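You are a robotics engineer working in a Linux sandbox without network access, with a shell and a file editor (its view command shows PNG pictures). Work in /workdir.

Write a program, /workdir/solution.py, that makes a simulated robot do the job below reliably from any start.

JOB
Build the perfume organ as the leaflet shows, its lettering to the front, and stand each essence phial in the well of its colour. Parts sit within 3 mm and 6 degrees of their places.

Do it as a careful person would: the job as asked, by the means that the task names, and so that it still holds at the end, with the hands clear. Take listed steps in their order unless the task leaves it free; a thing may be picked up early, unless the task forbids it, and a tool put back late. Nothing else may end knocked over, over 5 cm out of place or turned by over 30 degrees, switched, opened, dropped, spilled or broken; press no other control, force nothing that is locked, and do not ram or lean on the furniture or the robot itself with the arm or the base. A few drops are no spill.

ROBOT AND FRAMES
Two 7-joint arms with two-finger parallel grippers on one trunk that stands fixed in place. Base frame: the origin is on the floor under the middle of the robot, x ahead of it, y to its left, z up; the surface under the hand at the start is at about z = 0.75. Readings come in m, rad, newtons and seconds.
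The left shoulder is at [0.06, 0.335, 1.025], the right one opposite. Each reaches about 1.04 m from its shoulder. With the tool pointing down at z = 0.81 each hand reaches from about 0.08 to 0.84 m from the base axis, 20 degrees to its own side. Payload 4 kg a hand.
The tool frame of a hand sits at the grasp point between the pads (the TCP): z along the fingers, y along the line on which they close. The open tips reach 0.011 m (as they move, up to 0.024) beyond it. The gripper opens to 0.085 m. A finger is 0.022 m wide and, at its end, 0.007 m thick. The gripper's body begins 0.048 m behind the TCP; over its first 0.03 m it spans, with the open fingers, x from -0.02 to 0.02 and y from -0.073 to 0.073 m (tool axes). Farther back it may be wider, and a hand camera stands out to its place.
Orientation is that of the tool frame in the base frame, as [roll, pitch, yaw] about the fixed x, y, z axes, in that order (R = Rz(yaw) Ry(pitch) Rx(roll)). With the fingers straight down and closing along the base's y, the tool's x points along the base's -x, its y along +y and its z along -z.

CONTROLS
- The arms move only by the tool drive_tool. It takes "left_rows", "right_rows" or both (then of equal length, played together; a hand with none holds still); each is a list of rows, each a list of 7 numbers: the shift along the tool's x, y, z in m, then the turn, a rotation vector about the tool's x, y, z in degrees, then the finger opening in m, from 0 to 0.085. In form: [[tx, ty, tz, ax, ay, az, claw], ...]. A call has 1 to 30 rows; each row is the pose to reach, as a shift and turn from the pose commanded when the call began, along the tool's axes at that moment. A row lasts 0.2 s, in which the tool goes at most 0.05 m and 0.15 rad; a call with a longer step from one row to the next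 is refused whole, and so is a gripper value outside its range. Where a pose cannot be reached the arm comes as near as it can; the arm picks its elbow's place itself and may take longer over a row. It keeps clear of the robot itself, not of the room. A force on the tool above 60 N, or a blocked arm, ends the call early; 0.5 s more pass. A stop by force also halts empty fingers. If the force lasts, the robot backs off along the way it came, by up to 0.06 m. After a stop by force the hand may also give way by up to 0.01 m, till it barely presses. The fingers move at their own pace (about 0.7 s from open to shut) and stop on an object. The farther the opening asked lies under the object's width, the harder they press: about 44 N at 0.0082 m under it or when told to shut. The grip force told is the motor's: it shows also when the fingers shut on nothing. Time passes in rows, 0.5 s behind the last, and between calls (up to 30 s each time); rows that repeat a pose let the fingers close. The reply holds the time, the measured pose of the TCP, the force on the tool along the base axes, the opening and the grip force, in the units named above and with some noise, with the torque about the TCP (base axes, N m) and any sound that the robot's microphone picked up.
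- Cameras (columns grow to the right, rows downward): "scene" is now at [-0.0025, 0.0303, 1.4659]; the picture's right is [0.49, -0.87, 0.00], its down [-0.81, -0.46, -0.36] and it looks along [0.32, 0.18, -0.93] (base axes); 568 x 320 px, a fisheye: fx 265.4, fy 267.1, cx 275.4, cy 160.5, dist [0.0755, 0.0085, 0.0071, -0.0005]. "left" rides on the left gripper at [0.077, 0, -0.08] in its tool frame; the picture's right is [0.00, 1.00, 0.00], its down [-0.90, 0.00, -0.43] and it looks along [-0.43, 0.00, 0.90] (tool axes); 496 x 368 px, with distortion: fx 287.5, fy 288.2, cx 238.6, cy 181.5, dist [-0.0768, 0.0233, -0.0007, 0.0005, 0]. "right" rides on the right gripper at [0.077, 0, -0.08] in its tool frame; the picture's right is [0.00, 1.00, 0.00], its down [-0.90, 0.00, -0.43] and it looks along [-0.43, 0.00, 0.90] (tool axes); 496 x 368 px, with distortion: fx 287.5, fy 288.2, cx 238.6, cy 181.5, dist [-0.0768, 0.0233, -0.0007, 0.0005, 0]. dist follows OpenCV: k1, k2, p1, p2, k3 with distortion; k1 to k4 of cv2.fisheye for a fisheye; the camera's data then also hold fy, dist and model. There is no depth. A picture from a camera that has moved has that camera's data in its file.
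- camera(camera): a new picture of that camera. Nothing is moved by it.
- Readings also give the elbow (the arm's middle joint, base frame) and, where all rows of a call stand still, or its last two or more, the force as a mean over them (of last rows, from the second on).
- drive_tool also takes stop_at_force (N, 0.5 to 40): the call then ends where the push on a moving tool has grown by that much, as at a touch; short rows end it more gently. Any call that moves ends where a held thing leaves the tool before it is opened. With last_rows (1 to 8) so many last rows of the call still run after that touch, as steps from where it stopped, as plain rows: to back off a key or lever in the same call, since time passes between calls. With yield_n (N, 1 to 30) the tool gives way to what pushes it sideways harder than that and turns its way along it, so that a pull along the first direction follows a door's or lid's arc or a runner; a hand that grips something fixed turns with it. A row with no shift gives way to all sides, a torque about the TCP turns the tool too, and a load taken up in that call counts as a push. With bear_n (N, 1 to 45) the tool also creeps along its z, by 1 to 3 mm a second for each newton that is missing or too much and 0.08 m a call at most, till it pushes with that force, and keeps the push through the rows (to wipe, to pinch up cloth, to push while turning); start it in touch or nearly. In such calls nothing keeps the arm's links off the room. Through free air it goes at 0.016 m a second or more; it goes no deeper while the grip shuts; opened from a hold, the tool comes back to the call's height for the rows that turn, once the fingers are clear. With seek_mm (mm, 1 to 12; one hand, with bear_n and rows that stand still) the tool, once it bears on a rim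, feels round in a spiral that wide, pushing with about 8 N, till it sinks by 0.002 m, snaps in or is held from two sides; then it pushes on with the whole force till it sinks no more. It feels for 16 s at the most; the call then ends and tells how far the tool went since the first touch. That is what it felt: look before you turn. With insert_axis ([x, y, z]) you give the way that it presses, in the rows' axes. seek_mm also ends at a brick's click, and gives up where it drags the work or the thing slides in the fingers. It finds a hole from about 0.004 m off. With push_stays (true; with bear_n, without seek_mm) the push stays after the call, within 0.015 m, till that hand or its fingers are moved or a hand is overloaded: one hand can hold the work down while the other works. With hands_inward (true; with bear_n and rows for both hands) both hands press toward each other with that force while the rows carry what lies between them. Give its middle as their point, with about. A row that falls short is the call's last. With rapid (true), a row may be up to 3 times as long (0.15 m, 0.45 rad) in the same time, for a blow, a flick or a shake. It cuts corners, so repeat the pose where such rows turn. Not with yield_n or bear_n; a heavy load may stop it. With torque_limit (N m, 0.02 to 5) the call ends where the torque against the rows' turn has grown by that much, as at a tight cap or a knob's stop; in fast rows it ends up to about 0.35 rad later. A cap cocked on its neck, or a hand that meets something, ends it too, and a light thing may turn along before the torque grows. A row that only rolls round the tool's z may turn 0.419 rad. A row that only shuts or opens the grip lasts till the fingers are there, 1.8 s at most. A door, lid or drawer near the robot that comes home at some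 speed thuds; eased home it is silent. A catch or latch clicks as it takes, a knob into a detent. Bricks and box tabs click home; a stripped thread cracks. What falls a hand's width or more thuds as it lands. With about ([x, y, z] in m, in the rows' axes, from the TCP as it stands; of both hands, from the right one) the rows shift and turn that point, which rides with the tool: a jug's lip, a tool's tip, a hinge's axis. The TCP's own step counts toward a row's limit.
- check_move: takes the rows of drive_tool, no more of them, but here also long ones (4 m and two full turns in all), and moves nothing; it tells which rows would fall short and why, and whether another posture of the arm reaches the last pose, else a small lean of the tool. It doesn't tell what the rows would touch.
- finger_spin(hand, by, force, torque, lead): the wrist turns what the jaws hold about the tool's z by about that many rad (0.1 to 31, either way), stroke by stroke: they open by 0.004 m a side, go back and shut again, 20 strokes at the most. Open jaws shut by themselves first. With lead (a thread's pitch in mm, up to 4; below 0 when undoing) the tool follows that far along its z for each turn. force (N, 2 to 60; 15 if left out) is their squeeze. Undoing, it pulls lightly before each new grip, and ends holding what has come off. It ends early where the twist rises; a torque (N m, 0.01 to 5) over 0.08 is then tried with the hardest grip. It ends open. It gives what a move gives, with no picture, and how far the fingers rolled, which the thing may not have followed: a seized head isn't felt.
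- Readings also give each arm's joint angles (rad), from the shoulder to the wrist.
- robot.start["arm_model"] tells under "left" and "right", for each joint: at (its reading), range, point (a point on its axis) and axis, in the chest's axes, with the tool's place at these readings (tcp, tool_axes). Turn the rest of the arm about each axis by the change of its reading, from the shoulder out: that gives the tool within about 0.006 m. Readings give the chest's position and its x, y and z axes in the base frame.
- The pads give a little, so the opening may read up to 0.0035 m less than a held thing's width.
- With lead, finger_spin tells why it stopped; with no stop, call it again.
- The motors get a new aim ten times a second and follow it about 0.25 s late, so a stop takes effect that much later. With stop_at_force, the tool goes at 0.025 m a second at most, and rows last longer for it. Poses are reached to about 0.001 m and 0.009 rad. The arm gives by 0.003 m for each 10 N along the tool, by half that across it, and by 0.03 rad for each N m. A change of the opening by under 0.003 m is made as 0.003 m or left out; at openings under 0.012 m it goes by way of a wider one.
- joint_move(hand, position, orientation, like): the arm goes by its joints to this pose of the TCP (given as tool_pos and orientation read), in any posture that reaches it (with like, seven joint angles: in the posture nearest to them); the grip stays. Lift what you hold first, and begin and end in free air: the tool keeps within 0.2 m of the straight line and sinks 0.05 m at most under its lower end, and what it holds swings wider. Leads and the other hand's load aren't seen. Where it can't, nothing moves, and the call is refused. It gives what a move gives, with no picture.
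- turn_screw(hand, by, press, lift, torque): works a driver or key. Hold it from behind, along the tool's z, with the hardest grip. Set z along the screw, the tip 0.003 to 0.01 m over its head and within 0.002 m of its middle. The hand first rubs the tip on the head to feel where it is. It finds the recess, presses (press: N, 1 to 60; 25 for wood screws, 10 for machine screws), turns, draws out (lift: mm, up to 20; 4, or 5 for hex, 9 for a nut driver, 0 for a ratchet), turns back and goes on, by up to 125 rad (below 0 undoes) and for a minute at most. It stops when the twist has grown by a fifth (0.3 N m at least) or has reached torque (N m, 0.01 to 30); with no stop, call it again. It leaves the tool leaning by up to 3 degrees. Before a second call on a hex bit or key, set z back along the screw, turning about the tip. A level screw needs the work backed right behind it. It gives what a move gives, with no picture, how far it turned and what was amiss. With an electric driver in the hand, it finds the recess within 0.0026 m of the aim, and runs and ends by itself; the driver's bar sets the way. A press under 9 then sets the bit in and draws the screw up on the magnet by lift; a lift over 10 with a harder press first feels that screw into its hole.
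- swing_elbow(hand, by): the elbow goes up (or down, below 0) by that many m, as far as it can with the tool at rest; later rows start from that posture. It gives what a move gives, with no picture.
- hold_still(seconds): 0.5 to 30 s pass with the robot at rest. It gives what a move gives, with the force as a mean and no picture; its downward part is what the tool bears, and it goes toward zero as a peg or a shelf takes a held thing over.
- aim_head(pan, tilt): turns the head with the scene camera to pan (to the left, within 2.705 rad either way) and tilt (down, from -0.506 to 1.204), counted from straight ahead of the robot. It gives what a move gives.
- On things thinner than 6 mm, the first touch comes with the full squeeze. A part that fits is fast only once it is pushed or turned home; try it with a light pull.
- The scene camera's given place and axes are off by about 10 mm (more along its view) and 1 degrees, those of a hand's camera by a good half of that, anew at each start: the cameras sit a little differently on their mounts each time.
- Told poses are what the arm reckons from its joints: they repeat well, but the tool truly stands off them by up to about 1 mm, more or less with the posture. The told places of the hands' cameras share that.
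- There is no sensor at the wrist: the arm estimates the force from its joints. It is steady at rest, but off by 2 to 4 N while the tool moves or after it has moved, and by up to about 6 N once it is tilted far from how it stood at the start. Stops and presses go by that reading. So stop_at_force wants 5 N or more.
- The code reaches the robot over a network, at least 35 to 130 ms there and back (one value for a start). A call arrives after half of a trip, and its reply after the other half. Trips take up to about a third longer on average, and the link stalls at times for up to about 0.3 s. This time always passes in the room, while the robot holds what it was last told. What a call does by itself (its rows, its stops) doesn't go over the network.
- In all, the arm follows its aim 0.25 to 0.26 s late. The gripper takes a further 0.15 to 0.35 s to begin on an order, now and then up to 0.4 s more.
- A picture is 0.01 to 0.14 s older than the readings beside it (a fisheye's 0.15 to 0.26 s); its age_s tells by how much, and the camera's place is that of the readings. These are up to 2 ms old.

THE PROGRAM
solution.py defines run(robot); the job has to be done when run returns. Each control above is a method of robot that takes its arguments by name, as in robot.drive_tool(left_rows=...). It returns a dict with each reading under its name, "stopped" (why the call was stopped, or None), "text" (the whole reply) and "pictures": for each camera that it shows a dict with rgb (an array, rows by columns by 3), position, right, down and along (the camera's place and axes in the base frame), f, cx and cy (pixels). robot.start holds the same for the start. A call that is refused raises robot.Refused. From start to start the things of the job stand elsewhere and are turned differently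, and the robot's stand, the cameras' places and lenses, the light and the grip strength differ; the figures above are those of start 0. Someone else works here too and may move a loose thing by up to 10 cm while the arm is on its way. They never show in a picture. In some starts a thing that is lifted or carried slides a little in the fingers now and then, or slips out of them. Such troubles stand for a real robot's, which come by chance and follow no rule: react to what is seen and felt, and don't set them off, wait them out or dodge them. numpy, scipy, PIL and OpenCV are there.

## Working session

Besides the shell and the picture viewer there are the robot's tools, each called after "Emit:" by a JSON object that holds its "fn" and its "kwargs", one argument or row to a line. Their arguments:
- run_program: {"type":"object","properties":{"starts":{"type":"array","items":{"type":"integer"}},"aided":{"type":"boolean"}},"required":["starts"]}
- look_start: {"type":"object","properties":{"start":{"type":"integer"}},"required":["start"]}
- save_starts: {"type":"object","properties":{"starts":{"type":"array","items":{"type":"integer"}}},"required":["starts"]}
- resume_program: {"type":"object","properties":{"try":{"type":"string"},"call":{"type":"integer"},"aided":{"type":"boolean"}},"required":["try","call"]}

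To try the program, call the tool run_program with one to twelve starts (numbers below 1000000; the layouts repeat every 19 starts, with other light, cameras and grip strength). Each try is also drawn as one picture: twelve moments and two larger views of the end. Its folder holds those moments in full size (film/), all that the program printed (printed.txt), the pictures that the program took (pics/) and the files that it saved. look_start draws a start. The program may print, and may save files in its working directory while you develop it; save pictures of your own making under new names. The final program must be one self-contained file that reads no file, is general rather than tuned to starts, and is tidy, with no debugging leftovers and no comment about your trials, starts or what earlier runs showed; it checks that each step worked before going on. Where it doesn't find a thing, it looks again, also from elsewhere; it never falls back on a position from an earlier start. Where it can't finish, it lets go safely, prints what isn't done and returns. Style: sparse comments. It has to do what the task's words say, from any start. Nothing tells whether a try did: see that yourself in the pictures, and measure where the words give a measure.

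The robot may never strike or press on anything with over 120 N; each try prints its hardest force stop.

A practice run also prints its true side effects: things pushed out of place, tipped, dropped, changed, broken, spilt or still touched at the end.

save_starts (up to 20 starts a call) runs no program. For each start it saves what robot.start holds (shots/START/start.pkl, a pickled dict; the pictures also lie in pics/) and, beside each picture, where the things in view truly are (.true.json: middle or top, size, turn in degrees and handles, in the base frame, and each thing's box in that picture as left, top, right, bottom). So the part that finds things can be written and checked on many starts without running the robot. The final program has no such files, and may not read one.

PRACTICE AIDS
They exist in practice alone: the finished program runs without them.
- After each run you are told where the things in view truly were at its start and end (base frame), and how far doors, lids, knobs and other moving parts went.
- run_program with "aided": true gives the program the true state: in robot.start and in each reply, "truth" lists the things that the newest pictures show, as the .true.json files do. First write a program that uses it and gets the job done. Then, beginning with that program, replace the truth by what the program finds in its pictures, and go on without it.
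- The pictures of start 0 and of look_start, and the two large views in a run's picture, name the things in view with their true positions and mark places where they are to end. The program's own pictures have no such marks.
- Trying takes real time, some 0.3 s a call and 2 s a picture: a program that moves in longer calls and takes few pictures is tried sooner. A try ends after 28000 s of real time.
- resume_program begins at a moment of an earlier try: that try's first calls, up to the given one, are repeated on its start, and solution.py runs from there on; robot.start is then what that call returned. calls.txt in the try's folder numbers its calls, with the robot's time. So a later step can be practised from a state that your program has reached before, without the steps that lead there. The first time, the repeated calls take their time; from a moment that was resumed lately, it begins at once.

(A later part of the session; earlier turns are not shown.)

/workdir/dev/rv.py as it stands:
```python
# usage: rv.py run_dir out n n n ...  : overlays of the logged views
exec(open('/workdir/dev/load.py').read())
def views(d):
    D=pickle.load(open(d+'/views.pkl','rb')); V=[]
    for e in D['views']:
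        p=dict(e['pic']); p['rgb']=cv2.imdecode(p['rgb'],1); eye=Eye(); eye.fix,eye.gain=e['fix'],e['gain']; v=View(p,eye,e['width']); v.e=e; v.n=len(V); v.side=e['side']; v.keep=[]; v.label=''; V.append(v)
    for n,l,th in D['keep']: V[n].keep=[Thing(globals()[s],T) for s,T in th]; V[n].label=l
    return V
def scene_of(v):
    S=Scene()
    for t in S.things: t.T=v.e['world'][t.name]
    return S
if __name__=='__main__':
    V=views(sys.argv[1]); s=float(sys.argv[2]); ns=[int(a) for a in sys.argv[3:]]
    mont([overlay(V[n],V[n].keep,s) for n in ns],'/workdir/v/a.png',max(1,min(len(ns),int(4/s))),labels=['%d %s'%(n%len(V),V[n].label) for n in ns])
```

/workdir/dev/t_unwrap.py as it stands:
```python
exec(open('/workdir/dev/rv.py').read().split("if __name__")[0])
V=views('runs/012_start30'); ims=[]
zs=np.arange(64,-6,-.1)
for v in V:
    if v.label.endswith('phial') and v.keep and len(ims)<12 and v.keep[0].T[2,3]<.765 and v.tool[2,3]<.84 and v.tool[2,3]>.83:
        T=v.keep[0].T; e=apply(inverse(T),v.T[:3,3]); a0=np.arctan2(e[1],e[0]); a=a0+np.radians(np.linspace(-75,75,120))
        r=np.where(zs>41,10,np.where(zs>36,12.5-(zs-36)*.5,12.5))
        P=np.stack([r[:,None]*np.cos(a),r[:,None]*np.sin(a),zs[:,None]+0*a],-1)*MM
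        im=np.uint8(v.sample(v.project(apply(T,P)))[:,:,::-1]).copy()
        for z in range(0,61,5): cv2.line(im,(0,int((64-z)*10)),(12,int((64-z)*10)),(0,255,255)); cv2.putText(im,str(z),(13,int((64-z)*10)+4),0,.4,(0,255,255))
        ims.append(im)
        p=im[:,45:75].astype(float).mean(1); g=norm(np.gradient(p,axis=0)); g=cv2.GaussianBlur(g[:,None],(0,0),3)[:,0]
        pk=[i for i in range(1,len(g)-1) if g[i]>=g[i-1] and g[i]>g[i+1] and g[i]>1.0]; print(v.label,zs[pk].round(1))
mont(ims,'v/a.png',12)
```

View /workdir/v/a.png

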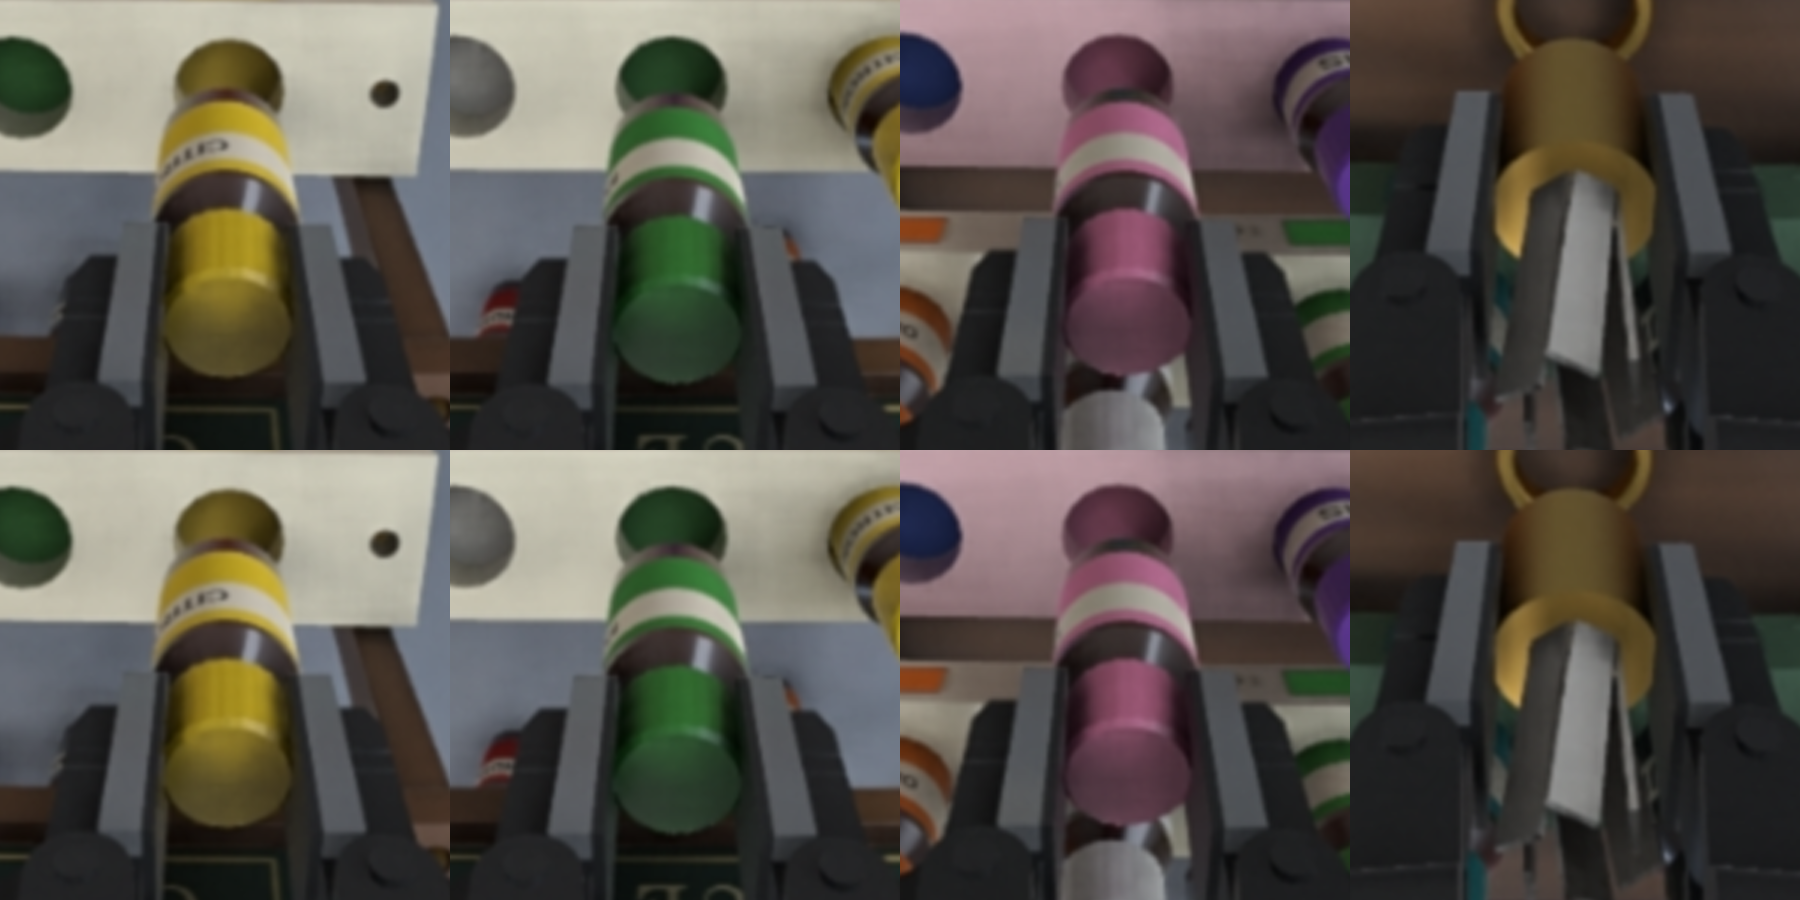

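```bash
cd /workdir; sed -i 's/v.tool\[2,3\]<.84 and v.tool\[2,3\]>.83/v.tool[2,3]<.835/; s/T=v.keep\[0\].T; e=/T=fit(PHIAL,pose([*v.keep[0].T[:2,3],.7592]),V[v.n-2:v.n+1],[],[.004,.004,1e-5,1e-5,1e-5,1e-5]).T; print((T[:3,3]-v.keep[0].T[:3,3])*1000,end=" "); e=/' dev/t_unwrap.py; python3 dev/t_unwrap.py
```

```text
[ 0.    0.38 -0.03] yellow phial [59.6 57.1 42.1 36.2 33.9 30.5 27.5 23.3 20.6  7.9  1.4]
[-0.01  0.46 -0.2 ] green phial [57.2 42.3 36.2 34.  30.5 20.6  1.4]
[ 0.23  0.02 -0.77] white phial [59.1 57.  41.7 36.2 33.9 30.2  7.8  1.3]
[0.18 0.12 0.07] orange phial [59.5 57.1 41.9 36.2 34.  30.3 27.2 23.9 20.4  7.7  1.1]
[ 0.08  0.26 -0.35] red phial [59.4 57.  42.  36.1 34.  30.3 20.4]
[-0.    0.1  -0.39] purple phial [56.9 41.  36.  33.5 30.2 28.  24.9 22.1 19.8  6.9  0.9]
[-0.1   0.19 -0.47] pink phial [57.1 41.9 36.1 33.8 30.2 20.4  7.4  1.4]
[0.36 0.56 0.31] blue phial [56.9 40.9 36.  33.7 30.2 20.3  7.1  1. ]
[-0.    0.55 -0.36] brown phial [57.2 41.9 36.1 30.5 20.6  1.5]
[ 0.5   0.46 -0.08] black phial [57.1 42.1 36.1 33.9 30.5 20.3  1.3]
[-0.06  0.41 -0.13] teal phial [59.5 57.2 42.2 36.2 34.1 30.4 20.5  7.7  1.2]
[0.14 0.53 0.19] grey phial [59.5 57.2 41.9 36.3 34.  30.5 20.7  7.6  1.5]
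```

View /workdir/v/a.png

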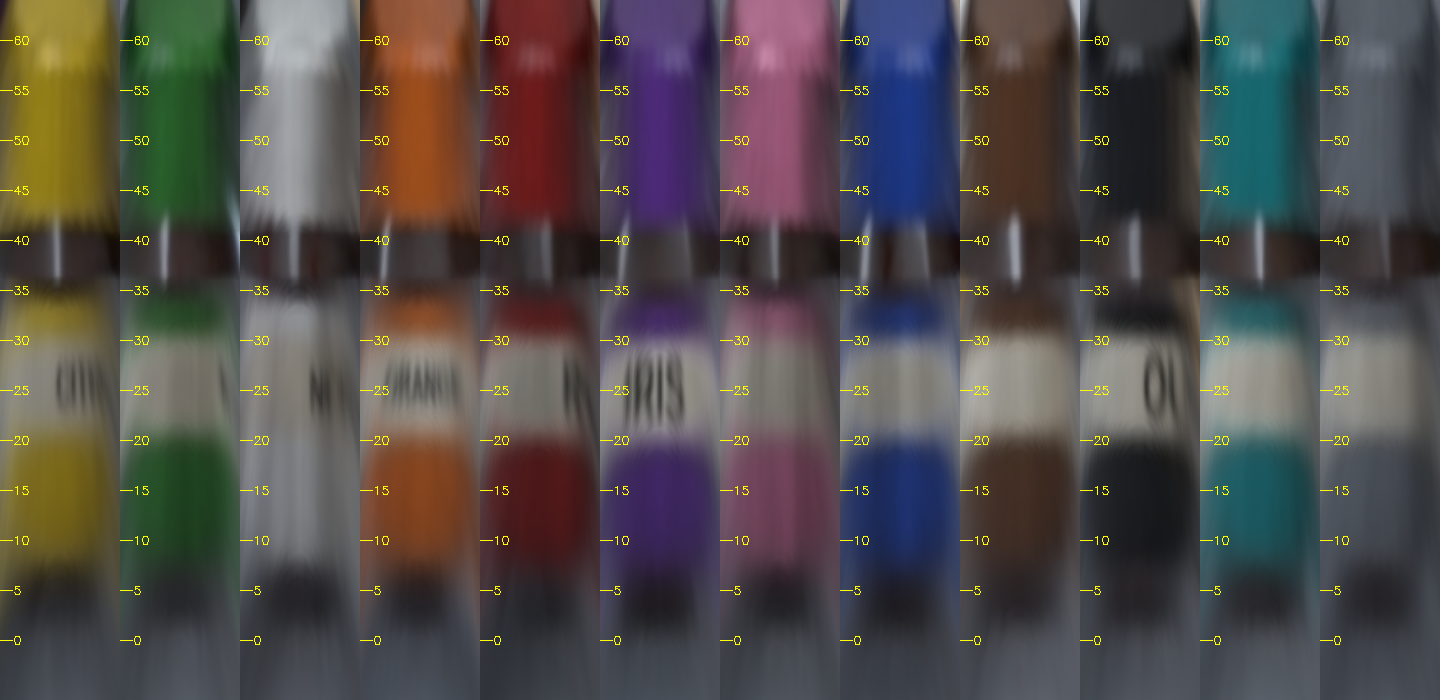

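```bash
cd /workdir && ls -la . src dev && wc -l src/*.py && cat dev/mk.sh && cat src/a_geom.py src/b_shapes.py
```

```text
.:
total 104
drwxr-xr-x 10 agent agent  4096 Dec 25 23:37 .
drwxr-xr-x 22 root  root   4096 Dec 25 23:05 ..
drwxr-xr-x  2 agent agent  4096 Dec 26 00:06 data
drwxr-xr-x  2 agent agent  4096 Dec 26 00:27 dev
drwxr-xr-x  2 agent agent  4096 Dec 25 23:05 pics
drwxr-xr-x 27 agent agent  4096 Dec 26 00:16 runs
drwxr-xr-x 21 agent agent  4096 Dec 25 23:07 shots
-rw-r--r--  1 agent agent 62820 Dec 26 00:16 solution.py
drwxr-xr-x  2 agent agent  4096 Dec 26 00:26 src
drwxr-xr-x  3 agent agent  4096 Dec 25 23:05 start0
drwxr-xr-x  2 agent agent  4096 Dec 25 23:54 v

dev:
total 104
drwxr-xr-x  2 agent agent 4096 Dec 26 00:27 .
drwxr-xr-x 10 agent agent 4096 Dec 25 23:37 ..
-rw-r--r--  1 agent agent 3192 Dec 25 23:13 ba.py
-rw-r--r--  1 agent agent 1567 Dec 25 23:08 base0.py
-rw-r--r--  1 agent agent  236 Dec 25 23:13 cal_l11.pkl
-rw-r--r--  1 agent agent  196 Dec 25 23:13 cal_l6.pkl
-rw-r--r--  1 agent agent  204 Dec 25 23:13 cal_l7.pkl
-rw-r--r--  1 agent agent  236 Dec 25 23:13 cal_r11.pkl
-rw-r--r--  1 agent agent  196 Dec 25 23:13 cal_r6.pkl
-rw-r--r--  1 agent agent  204 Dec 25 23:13 cal_r7.pkl
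-rw-r--r--  1 agent agent 2481 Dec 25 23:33 collect.py
-rw-r--r--  1 agent agent  497 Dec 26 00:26 crop.py
-rw-r--r--  1 agent agent 1726 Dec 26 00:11 dbg.py
-rw-r--r--  1 agent agent 1948 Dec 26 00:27 load.py
-rw-r--r--  1 agent agent 2366 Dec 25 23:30 meas.py
-rwxr-xr-x  1 agent agent  165 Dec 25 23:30 mk.sh
-rw-r--r--  1 agent agent  915 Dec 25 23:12 mont.py
-rw-r--r--  1 agent agent 1331 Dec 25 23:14 ortho.py
-rw-r--r--  1 agent agent  860 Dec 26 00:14 rv.py
-rw-r--r--  1 agent agent 1621 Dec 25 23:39 t_cal.py
-rw-r--r--  1 agent agent  359 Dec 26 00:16 t_cal2.py
-rw-r--r--  1 agent agent 1137 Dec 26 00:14 t_fing.py
-rw-r--r--  1 agent agent  763 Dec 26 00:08 t_plan.py
-rw-r--r--  1 agent agent  983 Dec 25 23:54 t_scan.py
-rw-r--r--  1 agent agent 1076 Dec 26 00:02 t_search.py
-rw-r--r--  1 agent agent 1160 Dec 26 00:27 t_unwrap.py

src:
total 84
drwxr-xr-x  2 agent agent  4096 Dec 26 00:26 .
drwxr-xr-x 10 agent agent  4096 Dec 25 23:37 ..
-rw-r--r--  1 agent agent  2093 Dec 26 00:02 a_geom.py
-rw-r--r--  1 agent agent 11972 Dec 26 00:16 b_shapes.py
-rw-r--r--  1 agent agent  8913 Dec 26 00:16 c_vision.py
-rw-r--r--  1 agent agent  6197 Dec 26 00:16 d_search.py
-rw-r--r--  1 agent agent  7103 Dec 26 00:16 e_scene.py
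-rw-r--r--  1 agent agent  4087 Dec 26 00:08 f_joints.py
-rw-r--r--  1 agent agent  4863 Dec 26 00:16 g_arm.py
-rw-r--r--  1 agent agent  3637 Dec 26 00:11 h_grips.py
-rw-r--r--  1 agent agent  5953 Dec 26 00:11 i_moves.py
-rw-r--r--  1 agent agent  6255 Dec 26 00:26 j_job.py
   92 src/a_geom.py
  287 src/b_shapes.py
  190 src/c_vision.py
  114 src/d_search.py
  137 src/e_scene.py
   90 src/f_joints.py
  109 src/g_arm.py
   78 src/h_grips.py
  125 src/i_moves.py
  128 src/j_job.py
 1350 total
#!/bin/bash
# usage: mk.sh [extra files]  -> solution.py
cd /workdir; cat src/*.py "$@" > solution.py; python3 -c "import ast;ast.parse(open('solution.py').read())"
"""Builds the perfume organ of the leaflet and stands each phial in the well of its colour."""
import collections
import functools
import itertools

import cv2
import numpy as np
from scipy.optimize import linear_sum_assignment
from scipy.spatial.transform import Rotation

MM = 0.001
X, Y, Z = np.eye(3)


# ---------------------------------------------------------------- poses

def pose(p=(0, 0, 0), R=np.eye(3)):
    T = np.eye(4)
    T[:3, :3], T[:3, 3] = R, p
    return T


def turn(axis, degrees):
    return Rotation.from_rotvec(np.multiply(axis, np.radians(degrees))).as_matrix()


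def rotvec(R):
    return Rotation.from_matrix(R[:3, :3]).as_rotvec()


def inverse(T):
    return pose(-T[:3, :3].T @ T[:3, 3], T[:3, :3].T)


def apply(T, points):
    return np.asarray(points) @ T[:3, :3].T + T[:3, 3]


def shifted(T, by):
    return pose(T[:3, 3] + by, T[:3, :3])


def nudged(T, delta):
    """T after a small shift and turn along its own axes."""
    return T @ pose(delta[:3], Rotation.from_rotvec(delta[3:]).as_matrix())


def offset(A, B):
    """The nudge that takes pose A to pose B."""
    D = inverse(A) @ B
    return np.r_[D[:3, 3], rotvec(D)]


def moved(T, delta):
    """T after a small shift and turn along the base axes."""
    return pose(T[:3, 3] + delta[:3], Rotation.from_rotvec(delta[3:]).as_matrix() @ T[:3, :3])


def change(A, B):
    """The move that takes pose A to pose B."""
    return np.r_[B[:3, 3] - A[:3, 3], rotvec(B[:3, :3] @ A[:3, :3].T)]


def adjoint(T):
    """Turns a nudge of pose T into the same nudge told in the frame that T is given in."""
    R = T[:3, :3]
    return np.block([[R, np.cross(T[:3, 3], R.T).T], [0 * R, R]])


def yaw_of(T):
    return np.degrees(np.arctan2(T[1, 0], T[0, 0]))


def lean_of(T):
    return np.degrees(np.arccos(np.clip(T[2, 2], -1, 1)))


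def level(T):
    return pose(T[:3, 3], turn(Z, yaw_of(T)))


def wrap(degrees):
    return (degrees + 180) % 360 - 180


def unit(v):
    return v / np.maximum(np.linalg.norm(v, axis=-1, keepdims=True), 1e-12)


def norm(v):
    return np.linalg.norm(v, axis=-1)


# ---------------------------------------------------------------- the kit's parts (given in mm)

FAR = 0.04


class Shape:
    """Solids (for occlusion and clearance), sharp edges and round walls (for fitting)."""

    def __init__(self, period, least):
        self.period = period    # after how many degrees round its upright it looks the same
        self.least = least      # the support from which a fit counts
        self.rests = [np.eye(4)]
        self.solids, self.drums, self.marks = [], [], []
        self.edges, self.core, self.tint = np.zeros((0, 9)), np.zeros((0, 3)), None

    def box(self, x0, x1, y0, y1, z0, z1):
        self.solids.append((np.array([x0, y0, z0]) * MM, np.array([x1, y1, z1]) * MM, False))

    def drum(self, r, z0, z1):
        self.solids.append((np.array([-r, -r, z0]) * MM, np.array([r, r, z1]) * MM, True))
        self.drums.append((r * MM, z0 * MM, z1 * MM))

    def paint(self, points, tint):
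        """Points at which every line of sight meets about this colour."""
        self.core, self.tint = np.array(points) * MM, tint

    def mark(self, points, facing=Z, within=180):
        """Points whose colour, seen from about this side, tells which part it is and which way round."""
        self.marks.append((np.array(points) * MM, facing, np.cos(np.radians(within))))

    def lies(self, R):
        self.rests.append(pose(-Z * (self.skin @ R[2]).min(), R))

    def add_edge(self, points, tangents, brighter):
        rows = np.hstack(np.broadcast_arrays(points * MM, unit(tangents), np.asarray(brighter, float)))
        self.edges = np.vstack([self.edges, rows])

    def line(self, a, b, brighter=(0, 0, 0), step=4):
        a, b = np.array(a, float), np.array(b, float)
        length = norm(b - a)
        along = np.linspace(2, length - 2, max(4, int(length / step)))
        self.add_edge(a + np.outer(along / length, b - a), b - a, brighter)

    def outline(self, x0, x1, y0, y1, z, inside=0, step=4):
        """A level rectangle; inside is 1 where it is brighter than its surroundings, -1 where darker."""
        self.line((x0, y0, z), (x1, y0, z), inside * Y, step)
        self.line((x0, y1, z), (x1, y1, z), -inside * Y, step)
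        self.line((x0, y0, z), (x0, y1, z), inside * X, step)
        self.line((x1, y0, z), (x1, y1, z), -inside * X, step)

    def circle(self, x, y, z, r, inside=0, count=32):
        out = ring(1, count)
        self.add_edge([x, y, z] + r * out, np.cross(Z, out), -inside * out)

    def skin(self):
        """Points over the surfaces of the solids."""
        parts = []
        for lo, hi, is_round in self.solids:
            axes = [np.linspace(a, b, min(int((b - a) / 0.005) + 2, 40)) for a, b in zip(lo, hi)]
            if is_round:
                parts += [ring(hi[0], 16, z) for z in axes[2]] + [ring(hi[0] / 2, 6, hi[2])]
            else:
                for k in range(3):
                    face = [axis[[0, -1]] if i == k else axis for i, axis in enumerate(axes)]
                    parts.append(np.stack(np.meshgrid(*face), -1).reshape(-1, 3))
        return np.vstack(parts)

    def inner(self):
        """Points well inside the solids."""
        grids = [np.meshgrid(*[np.linspace(a, b, 2 * int((b - a) / 0.012) + 3)[1:-1] for a, b in zip(lo, hi)])
                 for lo, hi, _ in self.solids]
        return np.vstack([np.stack(grid, -1).reshape(-1, 3) for grid in grids])

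    def ball(self):
        middle = (self.corners.min(0) + self.corners.max(0)) / 2
        return middle, norm(self.corners - middle).max()

    def corners(self):
        return np.array([c for lo, hi, _ in self.solids for c in itertools.product(*zip(lo, hi))])

    def distance(self, points):
        """How near the points come to the solids (below zero: inside), up to a finger's length."""
        lo, hi = self.corners.min(0) - FAR, self.corners.max(0) + FAR
        points = points[((points > lo) & (points < hi)).all(1)]
        least = FAR
        for lo, hi, is_round in self.solids if len(points) else ():
            out = np.maximum(lo - points, points - hi)
            if is_round:
                out = np.c_[norm(points[:, :2]) - hi[0], out[:, 2]]
            least = min(least, (norm(np.maximum(out, 0)) + np.minimum(out.max(1), 0)).min())
        return least

    def contour(self, eye):
        """Edge samples, with the outlines of the round walls as seen from eye."""
        rows = [self.edges]
        for r, z0, z1 in self.drums:
            out = ring(1, 36) @ turn(Z, np.degrees(np.arctan2(eye[1], eye[0])) + 5).T
            near = out @ eye > r
            rims = r * out + np.outer(np.where(near, z0, z1), Z)
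            rows.append(np.c_[rims, np.cross(Z, out), 0 * out])
            if norm(eye[:2]) > 1.5 * r:
                spread = np.arccos(r / norm(eye[:2]))
                for a in np.arctan2(eye[1], eye[0]) + np.array([-spread, spread]):
                    rows.append([[r * np.cos(a), r * np.sin(a), z, 0, 0, 1, 0, 0, 0]
                                 for z in np.linspace(z0 + 1.5 * MM, z1 - 1.5 * MM, 6)])
        return np.vstack(rows)


def ring(r, count, z=0.0):
    a = np.arange(count) * 2 * np.pi / count
    return np.c_[r * np.cos(a), r * np.sin(a), np.full(count, z)]


# Colours as (log red/green, log blue/green, log brightness); a tint also has its tolerances.
BASE_RGB = np.array([118, 88, 72])
DARK_WOOD = (0.27, -0.19, 4.2), (0.1, 0.12, 0.35)
PLATE, CREST_BACK = (-0.04, -0.15, 4.2), (0.22, -0.12, 4.35)
AMBER = (0.33, -0.72, 4.55), (0.13, 0.25, 0.4)
COLOURS = {'yellow': (0.17, -1.1, 4.98), 'green': (-0.53, -0.6, 4.69), 'white': (0.03, -0.02, 5.45),
           'orange': (0.65, -0.62, 4.92), 'red': (0.97, -0.07, 4.61), 'purple': (0.42, 0.67, 4.72),
           'pink': (0.5, 0.2, 5.24), 'blue': (-0.26, 0.61, 4.74), 'brown': (0.33, -0.23, 4.48),
           'black': (0.03, 0.01, 4.36), 'teal': (-0.86, 0.01, 4.73), 'grey': (0.0, 0.03, 5.04),
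           'green tier': (-0.25, -0.19, 4.81), 'pink tier': (0.2, 0.03, 5.35), 'cream tier': (0.04, -0.1, 5.45)}
ROWS = {'green tier': ('brown', 'black', 'teal', 'grey'), 'pink tier': ('red', 'purple', 'pink', 'blue'),
        'cream tier': ('yellow', 'green', 'white', 'orange')}       # from the lowest step up, left to right

SPAN = 112                      # half the distance between the cheeks
BOARD, CHANNEL_TOP, CHANNEL_Y, RING_Y, RING_TOP = 14, 23, 21, -86, 22
STEPS = [(-81, -33, 20), (-33, 14, 52), (14, 61, 84), (61, 81, 160)]     # front, back, height
PIN = 12
WELLS, WELL_FLOOR, TIER_TOP = (-75, -25, 25, 75), 5, 17
CREST_BAR, CREST_TOP = 9, 46
PHIAL_TOP, POT_TOP, STRIPS_TOP = 58, 30, 65


def base_shape():
    s = Shape(360, 0.7)
    s.box(-135, 135, -110, 110, 0, BOARD)
    for x in (-SPAN, SPAN):
        for side in (-1, 1):
            s.box(x + side * 7.5 - 2, x + side * 7.5 + 2, CHANNEL_Y - 85.5, CHANNEL_Y + 85.5, BOARD, CHANNEL_TOP)
        s.outline(x - 9.5, x + 9.5, CHANNEL_Y - 85.5, CHANNEL_Y + 85.5, CHANNEL_TOP, 1, 6)
        s.outline(x - 5.5, x + 5.5, CHANNEL_Y - 81.5, CHANNEL_Y + 81.5, CHANNEL_TOP, -1, 6)
    s.box(-15.5, 15.5, RING_Y - 15.5, RING_Y + 15.5, BOARD, RING_TOP)
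    s.circle(0, RING_Y, RING_TOP, 15.5, 1)
    s.circle(0, RING_Y, RING_TOP, 12.5, -1)
    return s


def cheek_shape():
    s = Shape(360, 0.52)
    below = 9
    for front, back, top in STEPS:
        s.box(-5, 5, front, back, 0, top)
        s.box(-2, 2, (front + back) / 2 - 2, (front + back) / 2 + 2, top, top + PIN)
        for x in (-5, 5):
            s.line((x, front, top), (x, back, top), step=3)
            s.line((x, front, below), (x, front, top))
        s.line((-5, front, top), (5, front, top))
        s.line((-5, front, below), (5, front, below))
        below = top
    s.line((-5, 81, below), (5, 81, below))
    for x in (-5, 5):
        s.line((x, 81, 9), (x, 81, below), step=8)
    s.paint([(0, y, z) for z in (15, 45, 75, 114, 150) for front, back, top in STEPS if z < top
             for y in range(front + 6, back, 10)], DARK_WOOD)
    s.mark(s.core / MM)
    for side in (-90, 90):
        s.lies(turn(Y, side))
    return s


def tier_shape():
    s = Shape(180, 0.65)
    s.box(-122, 122, -22, 22, 0, TIER_TOP)
    s.outline(-122, 122, -22, 22, TIER_TOP, 0, 6)
    s.mark([(x, y, TIER_TOP - 1) for x in (-98, -50, 0, 50, 98) for y in (-12, 0, 12)])
    for x in WELLS:
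        s.circle(x, 0, TIER_TOP, 13)
        s.mark(ring(3, 8, 9) + x * X, Z, 32)
    for x in (-SPAN, SPAN):
        s.circle(x, 0, TIER_TOP, 3.3, -1, 12)
    return s


def crest_shape():
    s = Shape(180, 0.55)
    s.box(-122, 122, -9, 9, 0, CREST_BAR)
    s.box(-88, 88, -5, 5, CREST_BAR, CREST_TOP)
    s.outline(-122, 122, -9, 9, CREST_BAR)
    s.outline(-88, 88, -5, 5, CREST_TOP)
    for x in (-SPAN, SPAN):
        s.circle(x, 0, CREST_BAR, 3.3, -1, 16)
    for side in (-1, 1):
        s.line((-122, 9 * side, 0), (122, 9 * side, 0), step=8)
        for end in (-1, 1):
            s.line((122 * end, 9 * side, 0), (122 * end, 9 * side, CREST_BAR))
            s.line((88 * end, 5 * side, CREST_BAR), (88 * end, 5 * side, CREST_TOP))
        s.mark([(x, 5 * side, z) for x in range(-72, 73, 12) for z in (21, 26, 31)], side * Y, 76)
    s.paint([(x, 0, 9) for x in (-104, -96, 96, 104)] + [(x, 0, 45) for x in range(-80, 81, 16)], DARK_WOOD)
    s.lies(turn(X, 96))
    return s


def phial_shape():
    s = Shape(0, 0.52)
    s.drum(10, 42, PHIAL_TOP - 1)
    s.drum(12.5, 0.5, 36)
    s.mark(ring(2.5, 8, PHIAL_TOP - 4))
    s.lies(turn(X, 90))
    return s


def pot_shape():
    s = Shape(0, 0.6)
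    s.drum(12, 0, POT_TOP)
    s.box(-7, 7, -7, 7, POT_TOP, STRIPS_TOP)
    s.paint(np.vstack([ring(8, 8, 9), ring(8, 8, 18)]), AMBER)
    s.mark(s.core / MM)
    s.lies(turn(X, 90))
    return s


def leaflet_shape():
    s = Shape(360, 0.55)
    s.box(-225, 225, 0, 305, -6, 0)
    s.outline(-210, 210, 0, 300, 0, 0, 12)
    for y in (95, 184, 270):
        s.line((-200, y, 0), (200, y, 0), step=12)
    s.outline(109, 193, 13, 81, 0, -1, 3)
    s.paint([(x, y, 0) for x in range(115, 190, 8) for y in (18, 24, 77)], DARK_WOOD)
    s.mark(s.core / MM)
    s.rests = [pose(R=turn(X, 60))]
    return s


def tip_reach(width):
    """How far the finger tips stand beyond the TCP at this opening."""
    return 0.024 - 0.057 + np.sqrt(0.057 ** 2 - (width / 2 - 0.0055) ** 2)


def hand_shape(width):
    return opened_hand(int(np.clip(round(width / MM), 0, 85)))


@functools.lru_cache(maxsize=None)
def opened_hand(width):
    s = Shape(360, 0)
    a, tip = width / 2, tip_reach(width * MM) / MM
    knuckle = 64 + 0.26 * a
    for side in (-1, 1):
        for x, y0, y1, z0, z1 in [(11, a, a + 7, tip - 8, tip), (11, a, a + 13, tip - 40, tip - 7),
                                  (15, a, a + 34, tip - 55, tip - 40),
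                                  (19, 0.5 * a, (a + 40 + knuckle) / 2, tip - 70, tip - 55),
                                  (19, 0.3 * a, knuckle, -96, tip - 70)]:
            s.box(-x, x, *sorted((side * y0, side * y1)), z0, z1)
        s.line((9, side * a, tip), (-9, side * a, tip), -side * Y, 1)
        s.line((-11, side * a, tip - 3), (-11, side * a, tip - 24), -side * Y, 1)
    s.box(-20, 20, -42, 42, -100, -48)
    s.box(-40, 40, -40, 40, -260, -98)
    s.box(-50, 50, -50, 50, -350, -260)
    s.box(-56, -30, -18, 18, -122, -80)
    s.box(38, 100, -18, 18, -125, -78)
    s.box(38, 82, -48, 48, -168, -135)
    return s


class Thing:
    def __init__(self, shape, T=None, name=''):
        self.shape, self.T, self.name = shape, T, name

    @property
    def middle(self):
        return apply(self.T, self.shape.ball[0])

    def distance(self, points):
        return self.shape.distance(apply(inverse(self.T), points))

    def clashes(self, others):
        inner = apply(self.T, self.shape.inner)
        return any(other.distance(inner) < 0 for other in others)
```

```bash
cd /workdir && cat src/c_vision.py src/d_search.py
```

```text
# ---------------------------------------------------------------- pictures and model fitting

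MOUNT = pose([0.077, 0, -0.08], turn(Y, -25.48) @ turn(Z, 90))      # a hand camera in its tool's frame


def camera_pose(picture):
    u, _, vt = np.linalg.svd(np.column_stack([picture['right'], picture['down'], picture['along']]))
    return pose(picture['position'], u @ vt)


def hue(rgb):
    r, g, b = np.moveaxis(np.log(np.asarray(rgb) + 8), -1, 0)
    return np.stack([r - g, b - g, (r + g + b) / 3], -1)


def likeness(rgb, tint):
    return np.exp(-0.5 * (((hue(rgb) - tint[0]) / tint[1]) ** 2).sum(-1))


class Eye:
    """What is known about one hand camera: its true mount and its colour gains."""

    def __init__(self):
        self.fix = np.eye(4)
        self.gain = np.ones(3)


class View:
    def __init__(self, picture, eye, width):
        self.eye, self.told = eye, camera_pose(picture)
        self.tool = self.told @ inverse(MOUNT)
        self.rgb = cv2.GaussianBlur(picture['rgb'].astype(np.float32), (0, 0), 0.6)
        self.focal = np.array([picture['f'], picture['fy']])
        self.centre = np.array([picture['cx'], picture['cy']])
        self.dist = picture['dist']
        self.hand = Thing(hand_shape(width), self.tool)
        self.tints = {}

    @property
    def T(self):
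        return self.told @ self.eye.fix

    def project(self, points):
        q = apply(inverse(self.T), points)
        depth = np.maximum(q[..., 2], 1e-6)
        x, y = np.clip(q[..., 0] / depth, -2, 2), np.clip(q[..., 1] / depth, -2, 2)
        k1, k2, p1, p2, k3 = self.dist
        r = x * x + y * y
        bent = np.stack([x * k + 2 * p1 * x * y + p2 * (r + 2 * x * x),
                         y * k + p1 * (r + 2 * y * y) + 2 * p2 * x * y], -1)
        return bent * self.focal + self.centre

    def inside(self, uv, margin=3):
        height, width = self.rgb.shape[:2]
        return ((uv >= margin) & (uv <= [width - 1 - margin, height - 1 - margin])).all(-1)

    def sample(self, uv, image=None):
        uv = np.float32(uv)
        grid = uv.reshape(len(uv), -1, 2)
        out = cv2.remap(self.rgb if image is None else image, grid, None, cv2.INTER_LINEAR,
                        borderMode=cv2.BORDER_REPLICATE)
        return out.reshape(*uv.shape[:-1], -1)

    def free(self):
        """1 where the picture is not taken up by the hand."""
        height, width = self.rgb.shape[:2]
        rays = (np.mgrid[2:width:4, 2:height:4].T.reshape(-1, 2) - self.centre) / self.focal
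        rays *= 1 - self.dist[0] * (rays ** 2).sum(1, keepdims=True)
        covered = hidden(self.hand, apply(self.T, 0.3 * np.c_[rays, np.ones(len(rays))]), self.T[:3, 3], 3 * MM)
        return cv2.resize(np.float32(~covered).reshape(height // 4, -1), (width, height))

    def likeness(self, tint):
        if tint not in self.tints:
            self.tints[tint] = np.float32(likeness(self.rgb * self.eye.gain, tint))
        return self.tints[tint]

    def colour(self, points, others=()):
        """The median colour at those of the points that it sees, or None."""
        points = points[self.sees(points, others)]
        return np.median(self.sample(self.project(points)), 0) * self.eye.gain if len(points) > 2 else None

    def sees(self, points, others=(), own=None):
        ok = self.inside(self.project(points))
        if not ok.any():
            return ok
        eye, inside = self.T[:3, 3], points[ok]
        middle = inside.mean(0)
        way, girth = unit(eye - middle), norm(inside - middle).max()
        covered = hidden(own, inside, eye, -0.3 * MM) if own else np.zeros(len(inside), bool)
        for thing in others if own and own.shape is self.hand.shape else [self.hand, *others]:
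            if norm(np.cross(thing.middle - eye, way)) < girth + thing.shape.ball[1]:
                covered |= hidden(thing, inside, eye, 1.5 * MM)
        ok[ok] = ~covered
        return ok


def hidden(thing, points, eye, grow):
    """Which lines of sight from the points to the eye pass through the thing."""
    back = inverse(thing.T)
    start = apply(back, points)
    way = apply(back, eye) - start
    way[abs(way) < 1e-9] = 1e-9
    hit = np.zeros(len(start), bool)
    for lo, hi, is_round in thing.shape.solids:
        a, b = (lo - grow - start) / way, (hi + grow - start) / way
        enter = np.maximum(np.minimum(a, b).max(1), 0)
        leave = np.minimum(np.maximum(a, b).min(1), 0.85)
        through = enter < leave
        if is_round:
            t = np.clip(-(start * way)[:, :2].sum(1) / (way ** 2)[:, :2].sum(1), enter, leave)
            through &= norm((start + t[:, None] * way)[:, :2]) < hi[0] + grow
        hit |= through
    return hit


class Matches:
    """The picture's edge nearest to each visible edge sample of a thing, within reach pixels."""

    def __init__(self, view, thing, others, reach):
        self.view = view
        rows = thing.shape.contour(apply(inverse(thing.T), view.T[:3, 3]))
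        world = apply(thing.T, rows[:, :3])
        R = thing.T[:3, :3]
        uv = view.project(world)
        tangent = view.project(world + MM * rows[:, 3:6] @ R.T) - uv
        keep = view.sees(world, others, thing) & (norm(tangent) > 0.25 * view.focal[0] * MM / norm(world - view.T[:3, 3]))
        rows, world, uv, tangent = rows[keep], world[keep], uv[keep], unit(tangent[keep])
        self.index = np.flatnonzero(keep)
        self.points, self.normal = rows[:, :3], tangent[:, ::-1] * [1, -1]
        self.found, self.weight = uv, np.zeros(len(uv))
        if not len(uv):
            return
        steps = np.arange(-reach - 1, reach + 1.01, 0.5)
        across = uv[:, None] + steps[:, None] * self.normal[:, None]
        profile = sum(view.sample(across + k * tangent[:, None]) for k in (-1, 0, 1)) / 3
        slope = profile[:, 2:] - profile[:, :-2]
        strength = norm(slope) / np.sqrt(profile.mean((1, 2))[:, None] / 120 + 0.15)
        sign = np.sign(((view.project(world + MM * rows[:, 6:] @ R.T) - uv) * self.normal).sum(1))
        sign[norm(rows[:, 6:]) == 0] = 0
        left, mid, right = strength[:, :-2], strength[:, 1:-1], strength[:, 2:]
        peak = (mid >= left) & (mid > right) & (sign[:, None] * slope[:, 1:-1, 1] >= 0)
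        best = np.argmax(peak * np.sqrt(mid) * np.exp(-0.5 * (steps[2:-2] / reach) ** 2), 1)
        at = np.arange(len(uv)), best
        shift = 0.25 * (right[at] - left[at]) / np.maximum(2 * mid[at] - left[at] - right[at], 1e-6)
        self.found = uv + (steps[2:-2][best] + shift * peak[at])[:, None] * self.normal
        self.weight = peak[at] * np.clip((mid[at] - 3) / 9, 0, 1)

    def linearise(self, T):
        """Pixel errors at pose T, the samples' places, and how the errors grow as those move."""
        world = apply(T, self.points)
        uv = self.view.project(world)
        slope = np.stack([((self.view.project(world + 1e-5 * e) - uv) * self.normal).sum(1) for e in (X, Y, Z)], 1)
        return ((uv - self.found) * self.normal).sum(1), world, slope / 1e-5


# support: the share of the visible edge samples that the pictures confirm; weakest: that for its worst axis
Fit = collections.namedtuple('Fit', 'T support weakest count information')


def jacobian(T, world, slope):
    local = slope @ T[:3, :3]
    return np.hstack([local, np.cross(apply(inverse(T), world), local)])


def fit(shape, start, views, others, spread, frame=None, reaches=(5, 3, 2, 2)):
    """Moves a shape onto its edges; spread says how freely, along and about the axes of frame or the base's."""
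    thing = Thing(shape, start)
    A = adjoint(inverse(pose(start[:3, 3]) if frame is None else frame) @ start)
    stiffness = A.T @ np.diag(1 / np.square(spread)) @ A
    views = [view for view in views if view.inside(view.project(apply(start, shape.inner))).any()]
    for reach in reaches:
        matches = [m for m in (Matches(view, thing, others, reach) for view in views) if len(m.points)]
        for scale in (0.5 * reach, 0.3 * reach, 0.2 * reach):
            H, g = stiffness.copy(), stiffness @ offset(start, thing.T)
            for m in matches:
                error, world, slope = m.linearise(thing.T)
                J, w = jacobian(thing.T, world, slope), m.weight / (1 + (error / scale) ** 2)
                H += J.T @ (J * w[:, None])
                g += J.T @ (w * error)
            thing.T = nudged(thing.T, -np.linalg.solve(H, g))
    good, count, firm, whole = 0, 0, np.zeros(2), np.full(2, 1e-9)
    for m in matches:
        error, _, slope = m.linearise(thing.T)
        confirmed, bearing = m.weight * (abs(error) < 0.9), (unit(slope) @ thing.T[:3, :2]) ** 4
        good, count = good + confirmed.sum(), count + len(error)
        firm, whole = firm + confirmed @ bearing, whole + bearing.sum(0)
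    return Fit(thing.T, good / max(count, 1), (firm / whole).min(), count, H)


# ---------------------------------------------------------------- searching the table

CELL = 0.0025
LOOSE = (0.01, 0.01, 0.006, 0.05, 0.05, 0.05)
TABLE = (0.12, 0.92, -0.54, 0.70)       # the region searched: x from, x to, y from, y to


def level_plane(views, z, xs, ys):
    """For each view: where the cells of the level plane z lie in it, and how freely it sees them."""
    grid = np.stack(np.broadcast_arrays(xs[:, None], ys, z), -1)
    coarse = cv2.resize(grid, (len(ys) // 2, len(xs) // 2), interpolation=cv2.INTER_AREA)
    for view in views:
        uv = cv2.resize(np.float32(view.project(coarse)), (len(ys), len(xs)))
        inside = view.inside(uv, 4)
        if inside.any():
            yield view, uv, inside * view.sample(uv, view.free)[..., 0]


def edge_map(views, z, xs, ys):
    """Edge strength and direction (as a doubled angle) on the level plane z, over all views."""
    total, seen = np.zeros((len(xs), len(ys), 2), np.float32), np.full((len(xs), len(ys)), 0.1, np.float32)
    for view, uv, free in level_plane(views, z, xs, ys):
        flat = cv2.GaussianBlur(view.sample(cv2.resize(uv, None, fx=2, fy=2)), (0, 0), 0.7)
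        gx, gy = (cv2.Sobel(flat, -1, a, 1 - a, scale=1 / 8) for a in (0, 1))
        xx, yy, xy, light = (cv2.transform(a, np.ones((1, 3))) for a in (gx * gx, gy * gy, gx * gy, flat))
        edges = cv2.merge([a / (xx + yy + 20 + 0.25 * light) for a in (xx - yy, 2 * xy)])
        total += cv2.resize(edges, (len(ys), len(xs)), interpolation=cv2.INTER_AREA) * free[..., None]
        seen += free
    return cv2.split(total / np.maximum(seen, min(len(views), 3))[..., None])


def tint_map(views, z, xs, ys, tint):
    total, seen = np.zeros((len(xs), len(ys)), np.float32), np.full((len(xs), len(ys)), 0.1, np.float32)
    for view, uv, free in level_plane(views, z, xs, ys):
        total += view.sample(uv, view.likeness(tint))[..., 0] * free
        seen += free
    return total / seen


def scan(shape, rest, views, region, yaws):
    """The likely poses, best first, of a shape that rests like pose rest, shifted and turned on the table."""
    above = rest[:3, 3] + [1e-3, 0, 10]
    rows = shape.contour(apply(inverse(rest), above))
    points, tangents = apply(rest, rows[:, :3]), rows[:, 3:6] @ rest[:3, :3].T
    keep = np.flatnonzero((abs(tangents[:, 2]) < 0.3) & ~hidden(Thing(shape, rest), points, above, -0.3 * MM))
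    keep = keep[np.linspace(0, len(keep) - 1, min(len(keep), 90)).astype(int)]
    points, tangents, core = points[keep], tangents[keep], apply(rest, shape.core)
    pad = int(norm(np.vstack([points, core])[:, :2]).max() / CELL) + 2
    nx, ny = (2 * int((b - a) / CELL / 2) for a, b in (region[:2], region[2:]))
    xs, ys = (start + CELL * np.arange(-pad, n + pad) for start, n in ((region[0], nx), (region[2], ny)))

    def layers(points, make, *more):
        levels = np.round(points[:, 2] / 0.005)
        maps = {k: make(views, points[levels == k, 2].mean(), xs, ys, *more) for k in set(levels)}
        return [maps[k] for k in levels]

    def gather(points, maps, weights):
        total = np.zeros((nx, ny), np.float32)
        for (i, j, _), part, weight in zip(np.round(points / CELL).astype(int) + pad, maps, weights):
            cv2.scaleAdd(part[i:i + nx, j:j + ny], weight / len(points), total, total)
        return total

    (along, askew), tints = zip(*layers(points, edge_map)), layers(core, tint_map, shape.tint)
    best, best_yaw = np.zeros((nx, ny), np.float32), np.zeros((nx, ny))
    for yaw in yaws:
        R = turn(Z, yaw).T
        doubled = 2 * (np.arctan2(tangents[:, 1], tangents[:, 0]) + np.radians(yaw + 90))
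        score = gather(points @ R, along, np.cos(doubled)) + gather(points @ R, askew, np.sin(doubled))
        if len(core):
            score *= np.clip(gather(core @ R, tints, np.ones(len(core))) / 0.45, 0.2, 1) ** 2
        best_yaw[score > best] = yaw
        best = np.maximum(best, score)
    peaks = np.argwhere((best == cv2.dilate(best, np.ones((5, 5)))) & (best > 0.03))
    return [pose([xs[i + pad], ys[j + pad], 0], turn(Z, best_yaw[i, j])) @ rest
            for i, j in sorted(peaks, key=lambda at: -best[tuple(at)])[:100]]


def colours(thing, views, others):
    """The hue at each of the thing's marks, or NaN where no picture shows it."""
    found = []
    for points, facing, least in thing.shape.marks:
        points, facing = apply(thing.T, points), thing.T[:3, :3] @ facing
        seen = [view.colour(points, others) for view in views if unit(view.T[:3, 3] - points.mean(0)) @ facing >= least]
        seen = [colour for colour in seen if colour is not None]
        found.append(np.median(hue(seen), 0) if seen else [np.nan] * 3)
    return np.reshape(found, (-1, 3))


def calibrate(eye, base, views):
    """Solves for the camera's true mount and the base's pose, from views of the base and the finger tips."""
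    wobble = np.diag(np.square([0.2 * MM] * 3 + [0.0007] * 3))
    for _ in range(4):
        H = np.diag(1 / np.square([0.008] * 3 + [0.02] * 3 + [0.1, 0.1, 0.1, 0.002, 0.002, 1]))
        g = H @ np.r_[offset(np.eye(4), eye.fix), offset(level(base.T), base.T)]
        for view, seen in views.items():
            found = fit(base.shape, view.T @ seen, [view], [], LOOSE, reaches=(3, 2))
            views[view] = inverse(view.T) @ found.T
            if found.support < 0.75 or found.count < 80:
                continue
            # How the base seems to move as the mount does, in the base's axes.
            A = adjoint(inverse(views[view]))
            W = np.linalg.inv(np.linalg.inv(found.information) + A @ wobble @ A.T)
            J = np.hstack([A, -np.eye(6)])
            H += J.T @ W @ J
            g += J.T @ W @ offset(base.T, found.T)
            tips = fit(view.hand.shape, view.tool, [view], [], [0.005] * 3 + [1e-5] * 3, reaches=(8, 4, 2))
            if tips.support > 0.8:
                J = np.hstack([adjoint(inverse(view.tool) @ view.T)[:3], np.zeros((3, 6))]) / (0.5 * MM)
                H += J.T @ J
                g += J.T @ offset(view.tool, tips.T)[:3] / (0.5 * MM)
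        step = -np.linalg.solve(H, g)
        eye.fix, base.T = nudged(eye.fix, step[:6]), nudged(base.T, step[6:])
```

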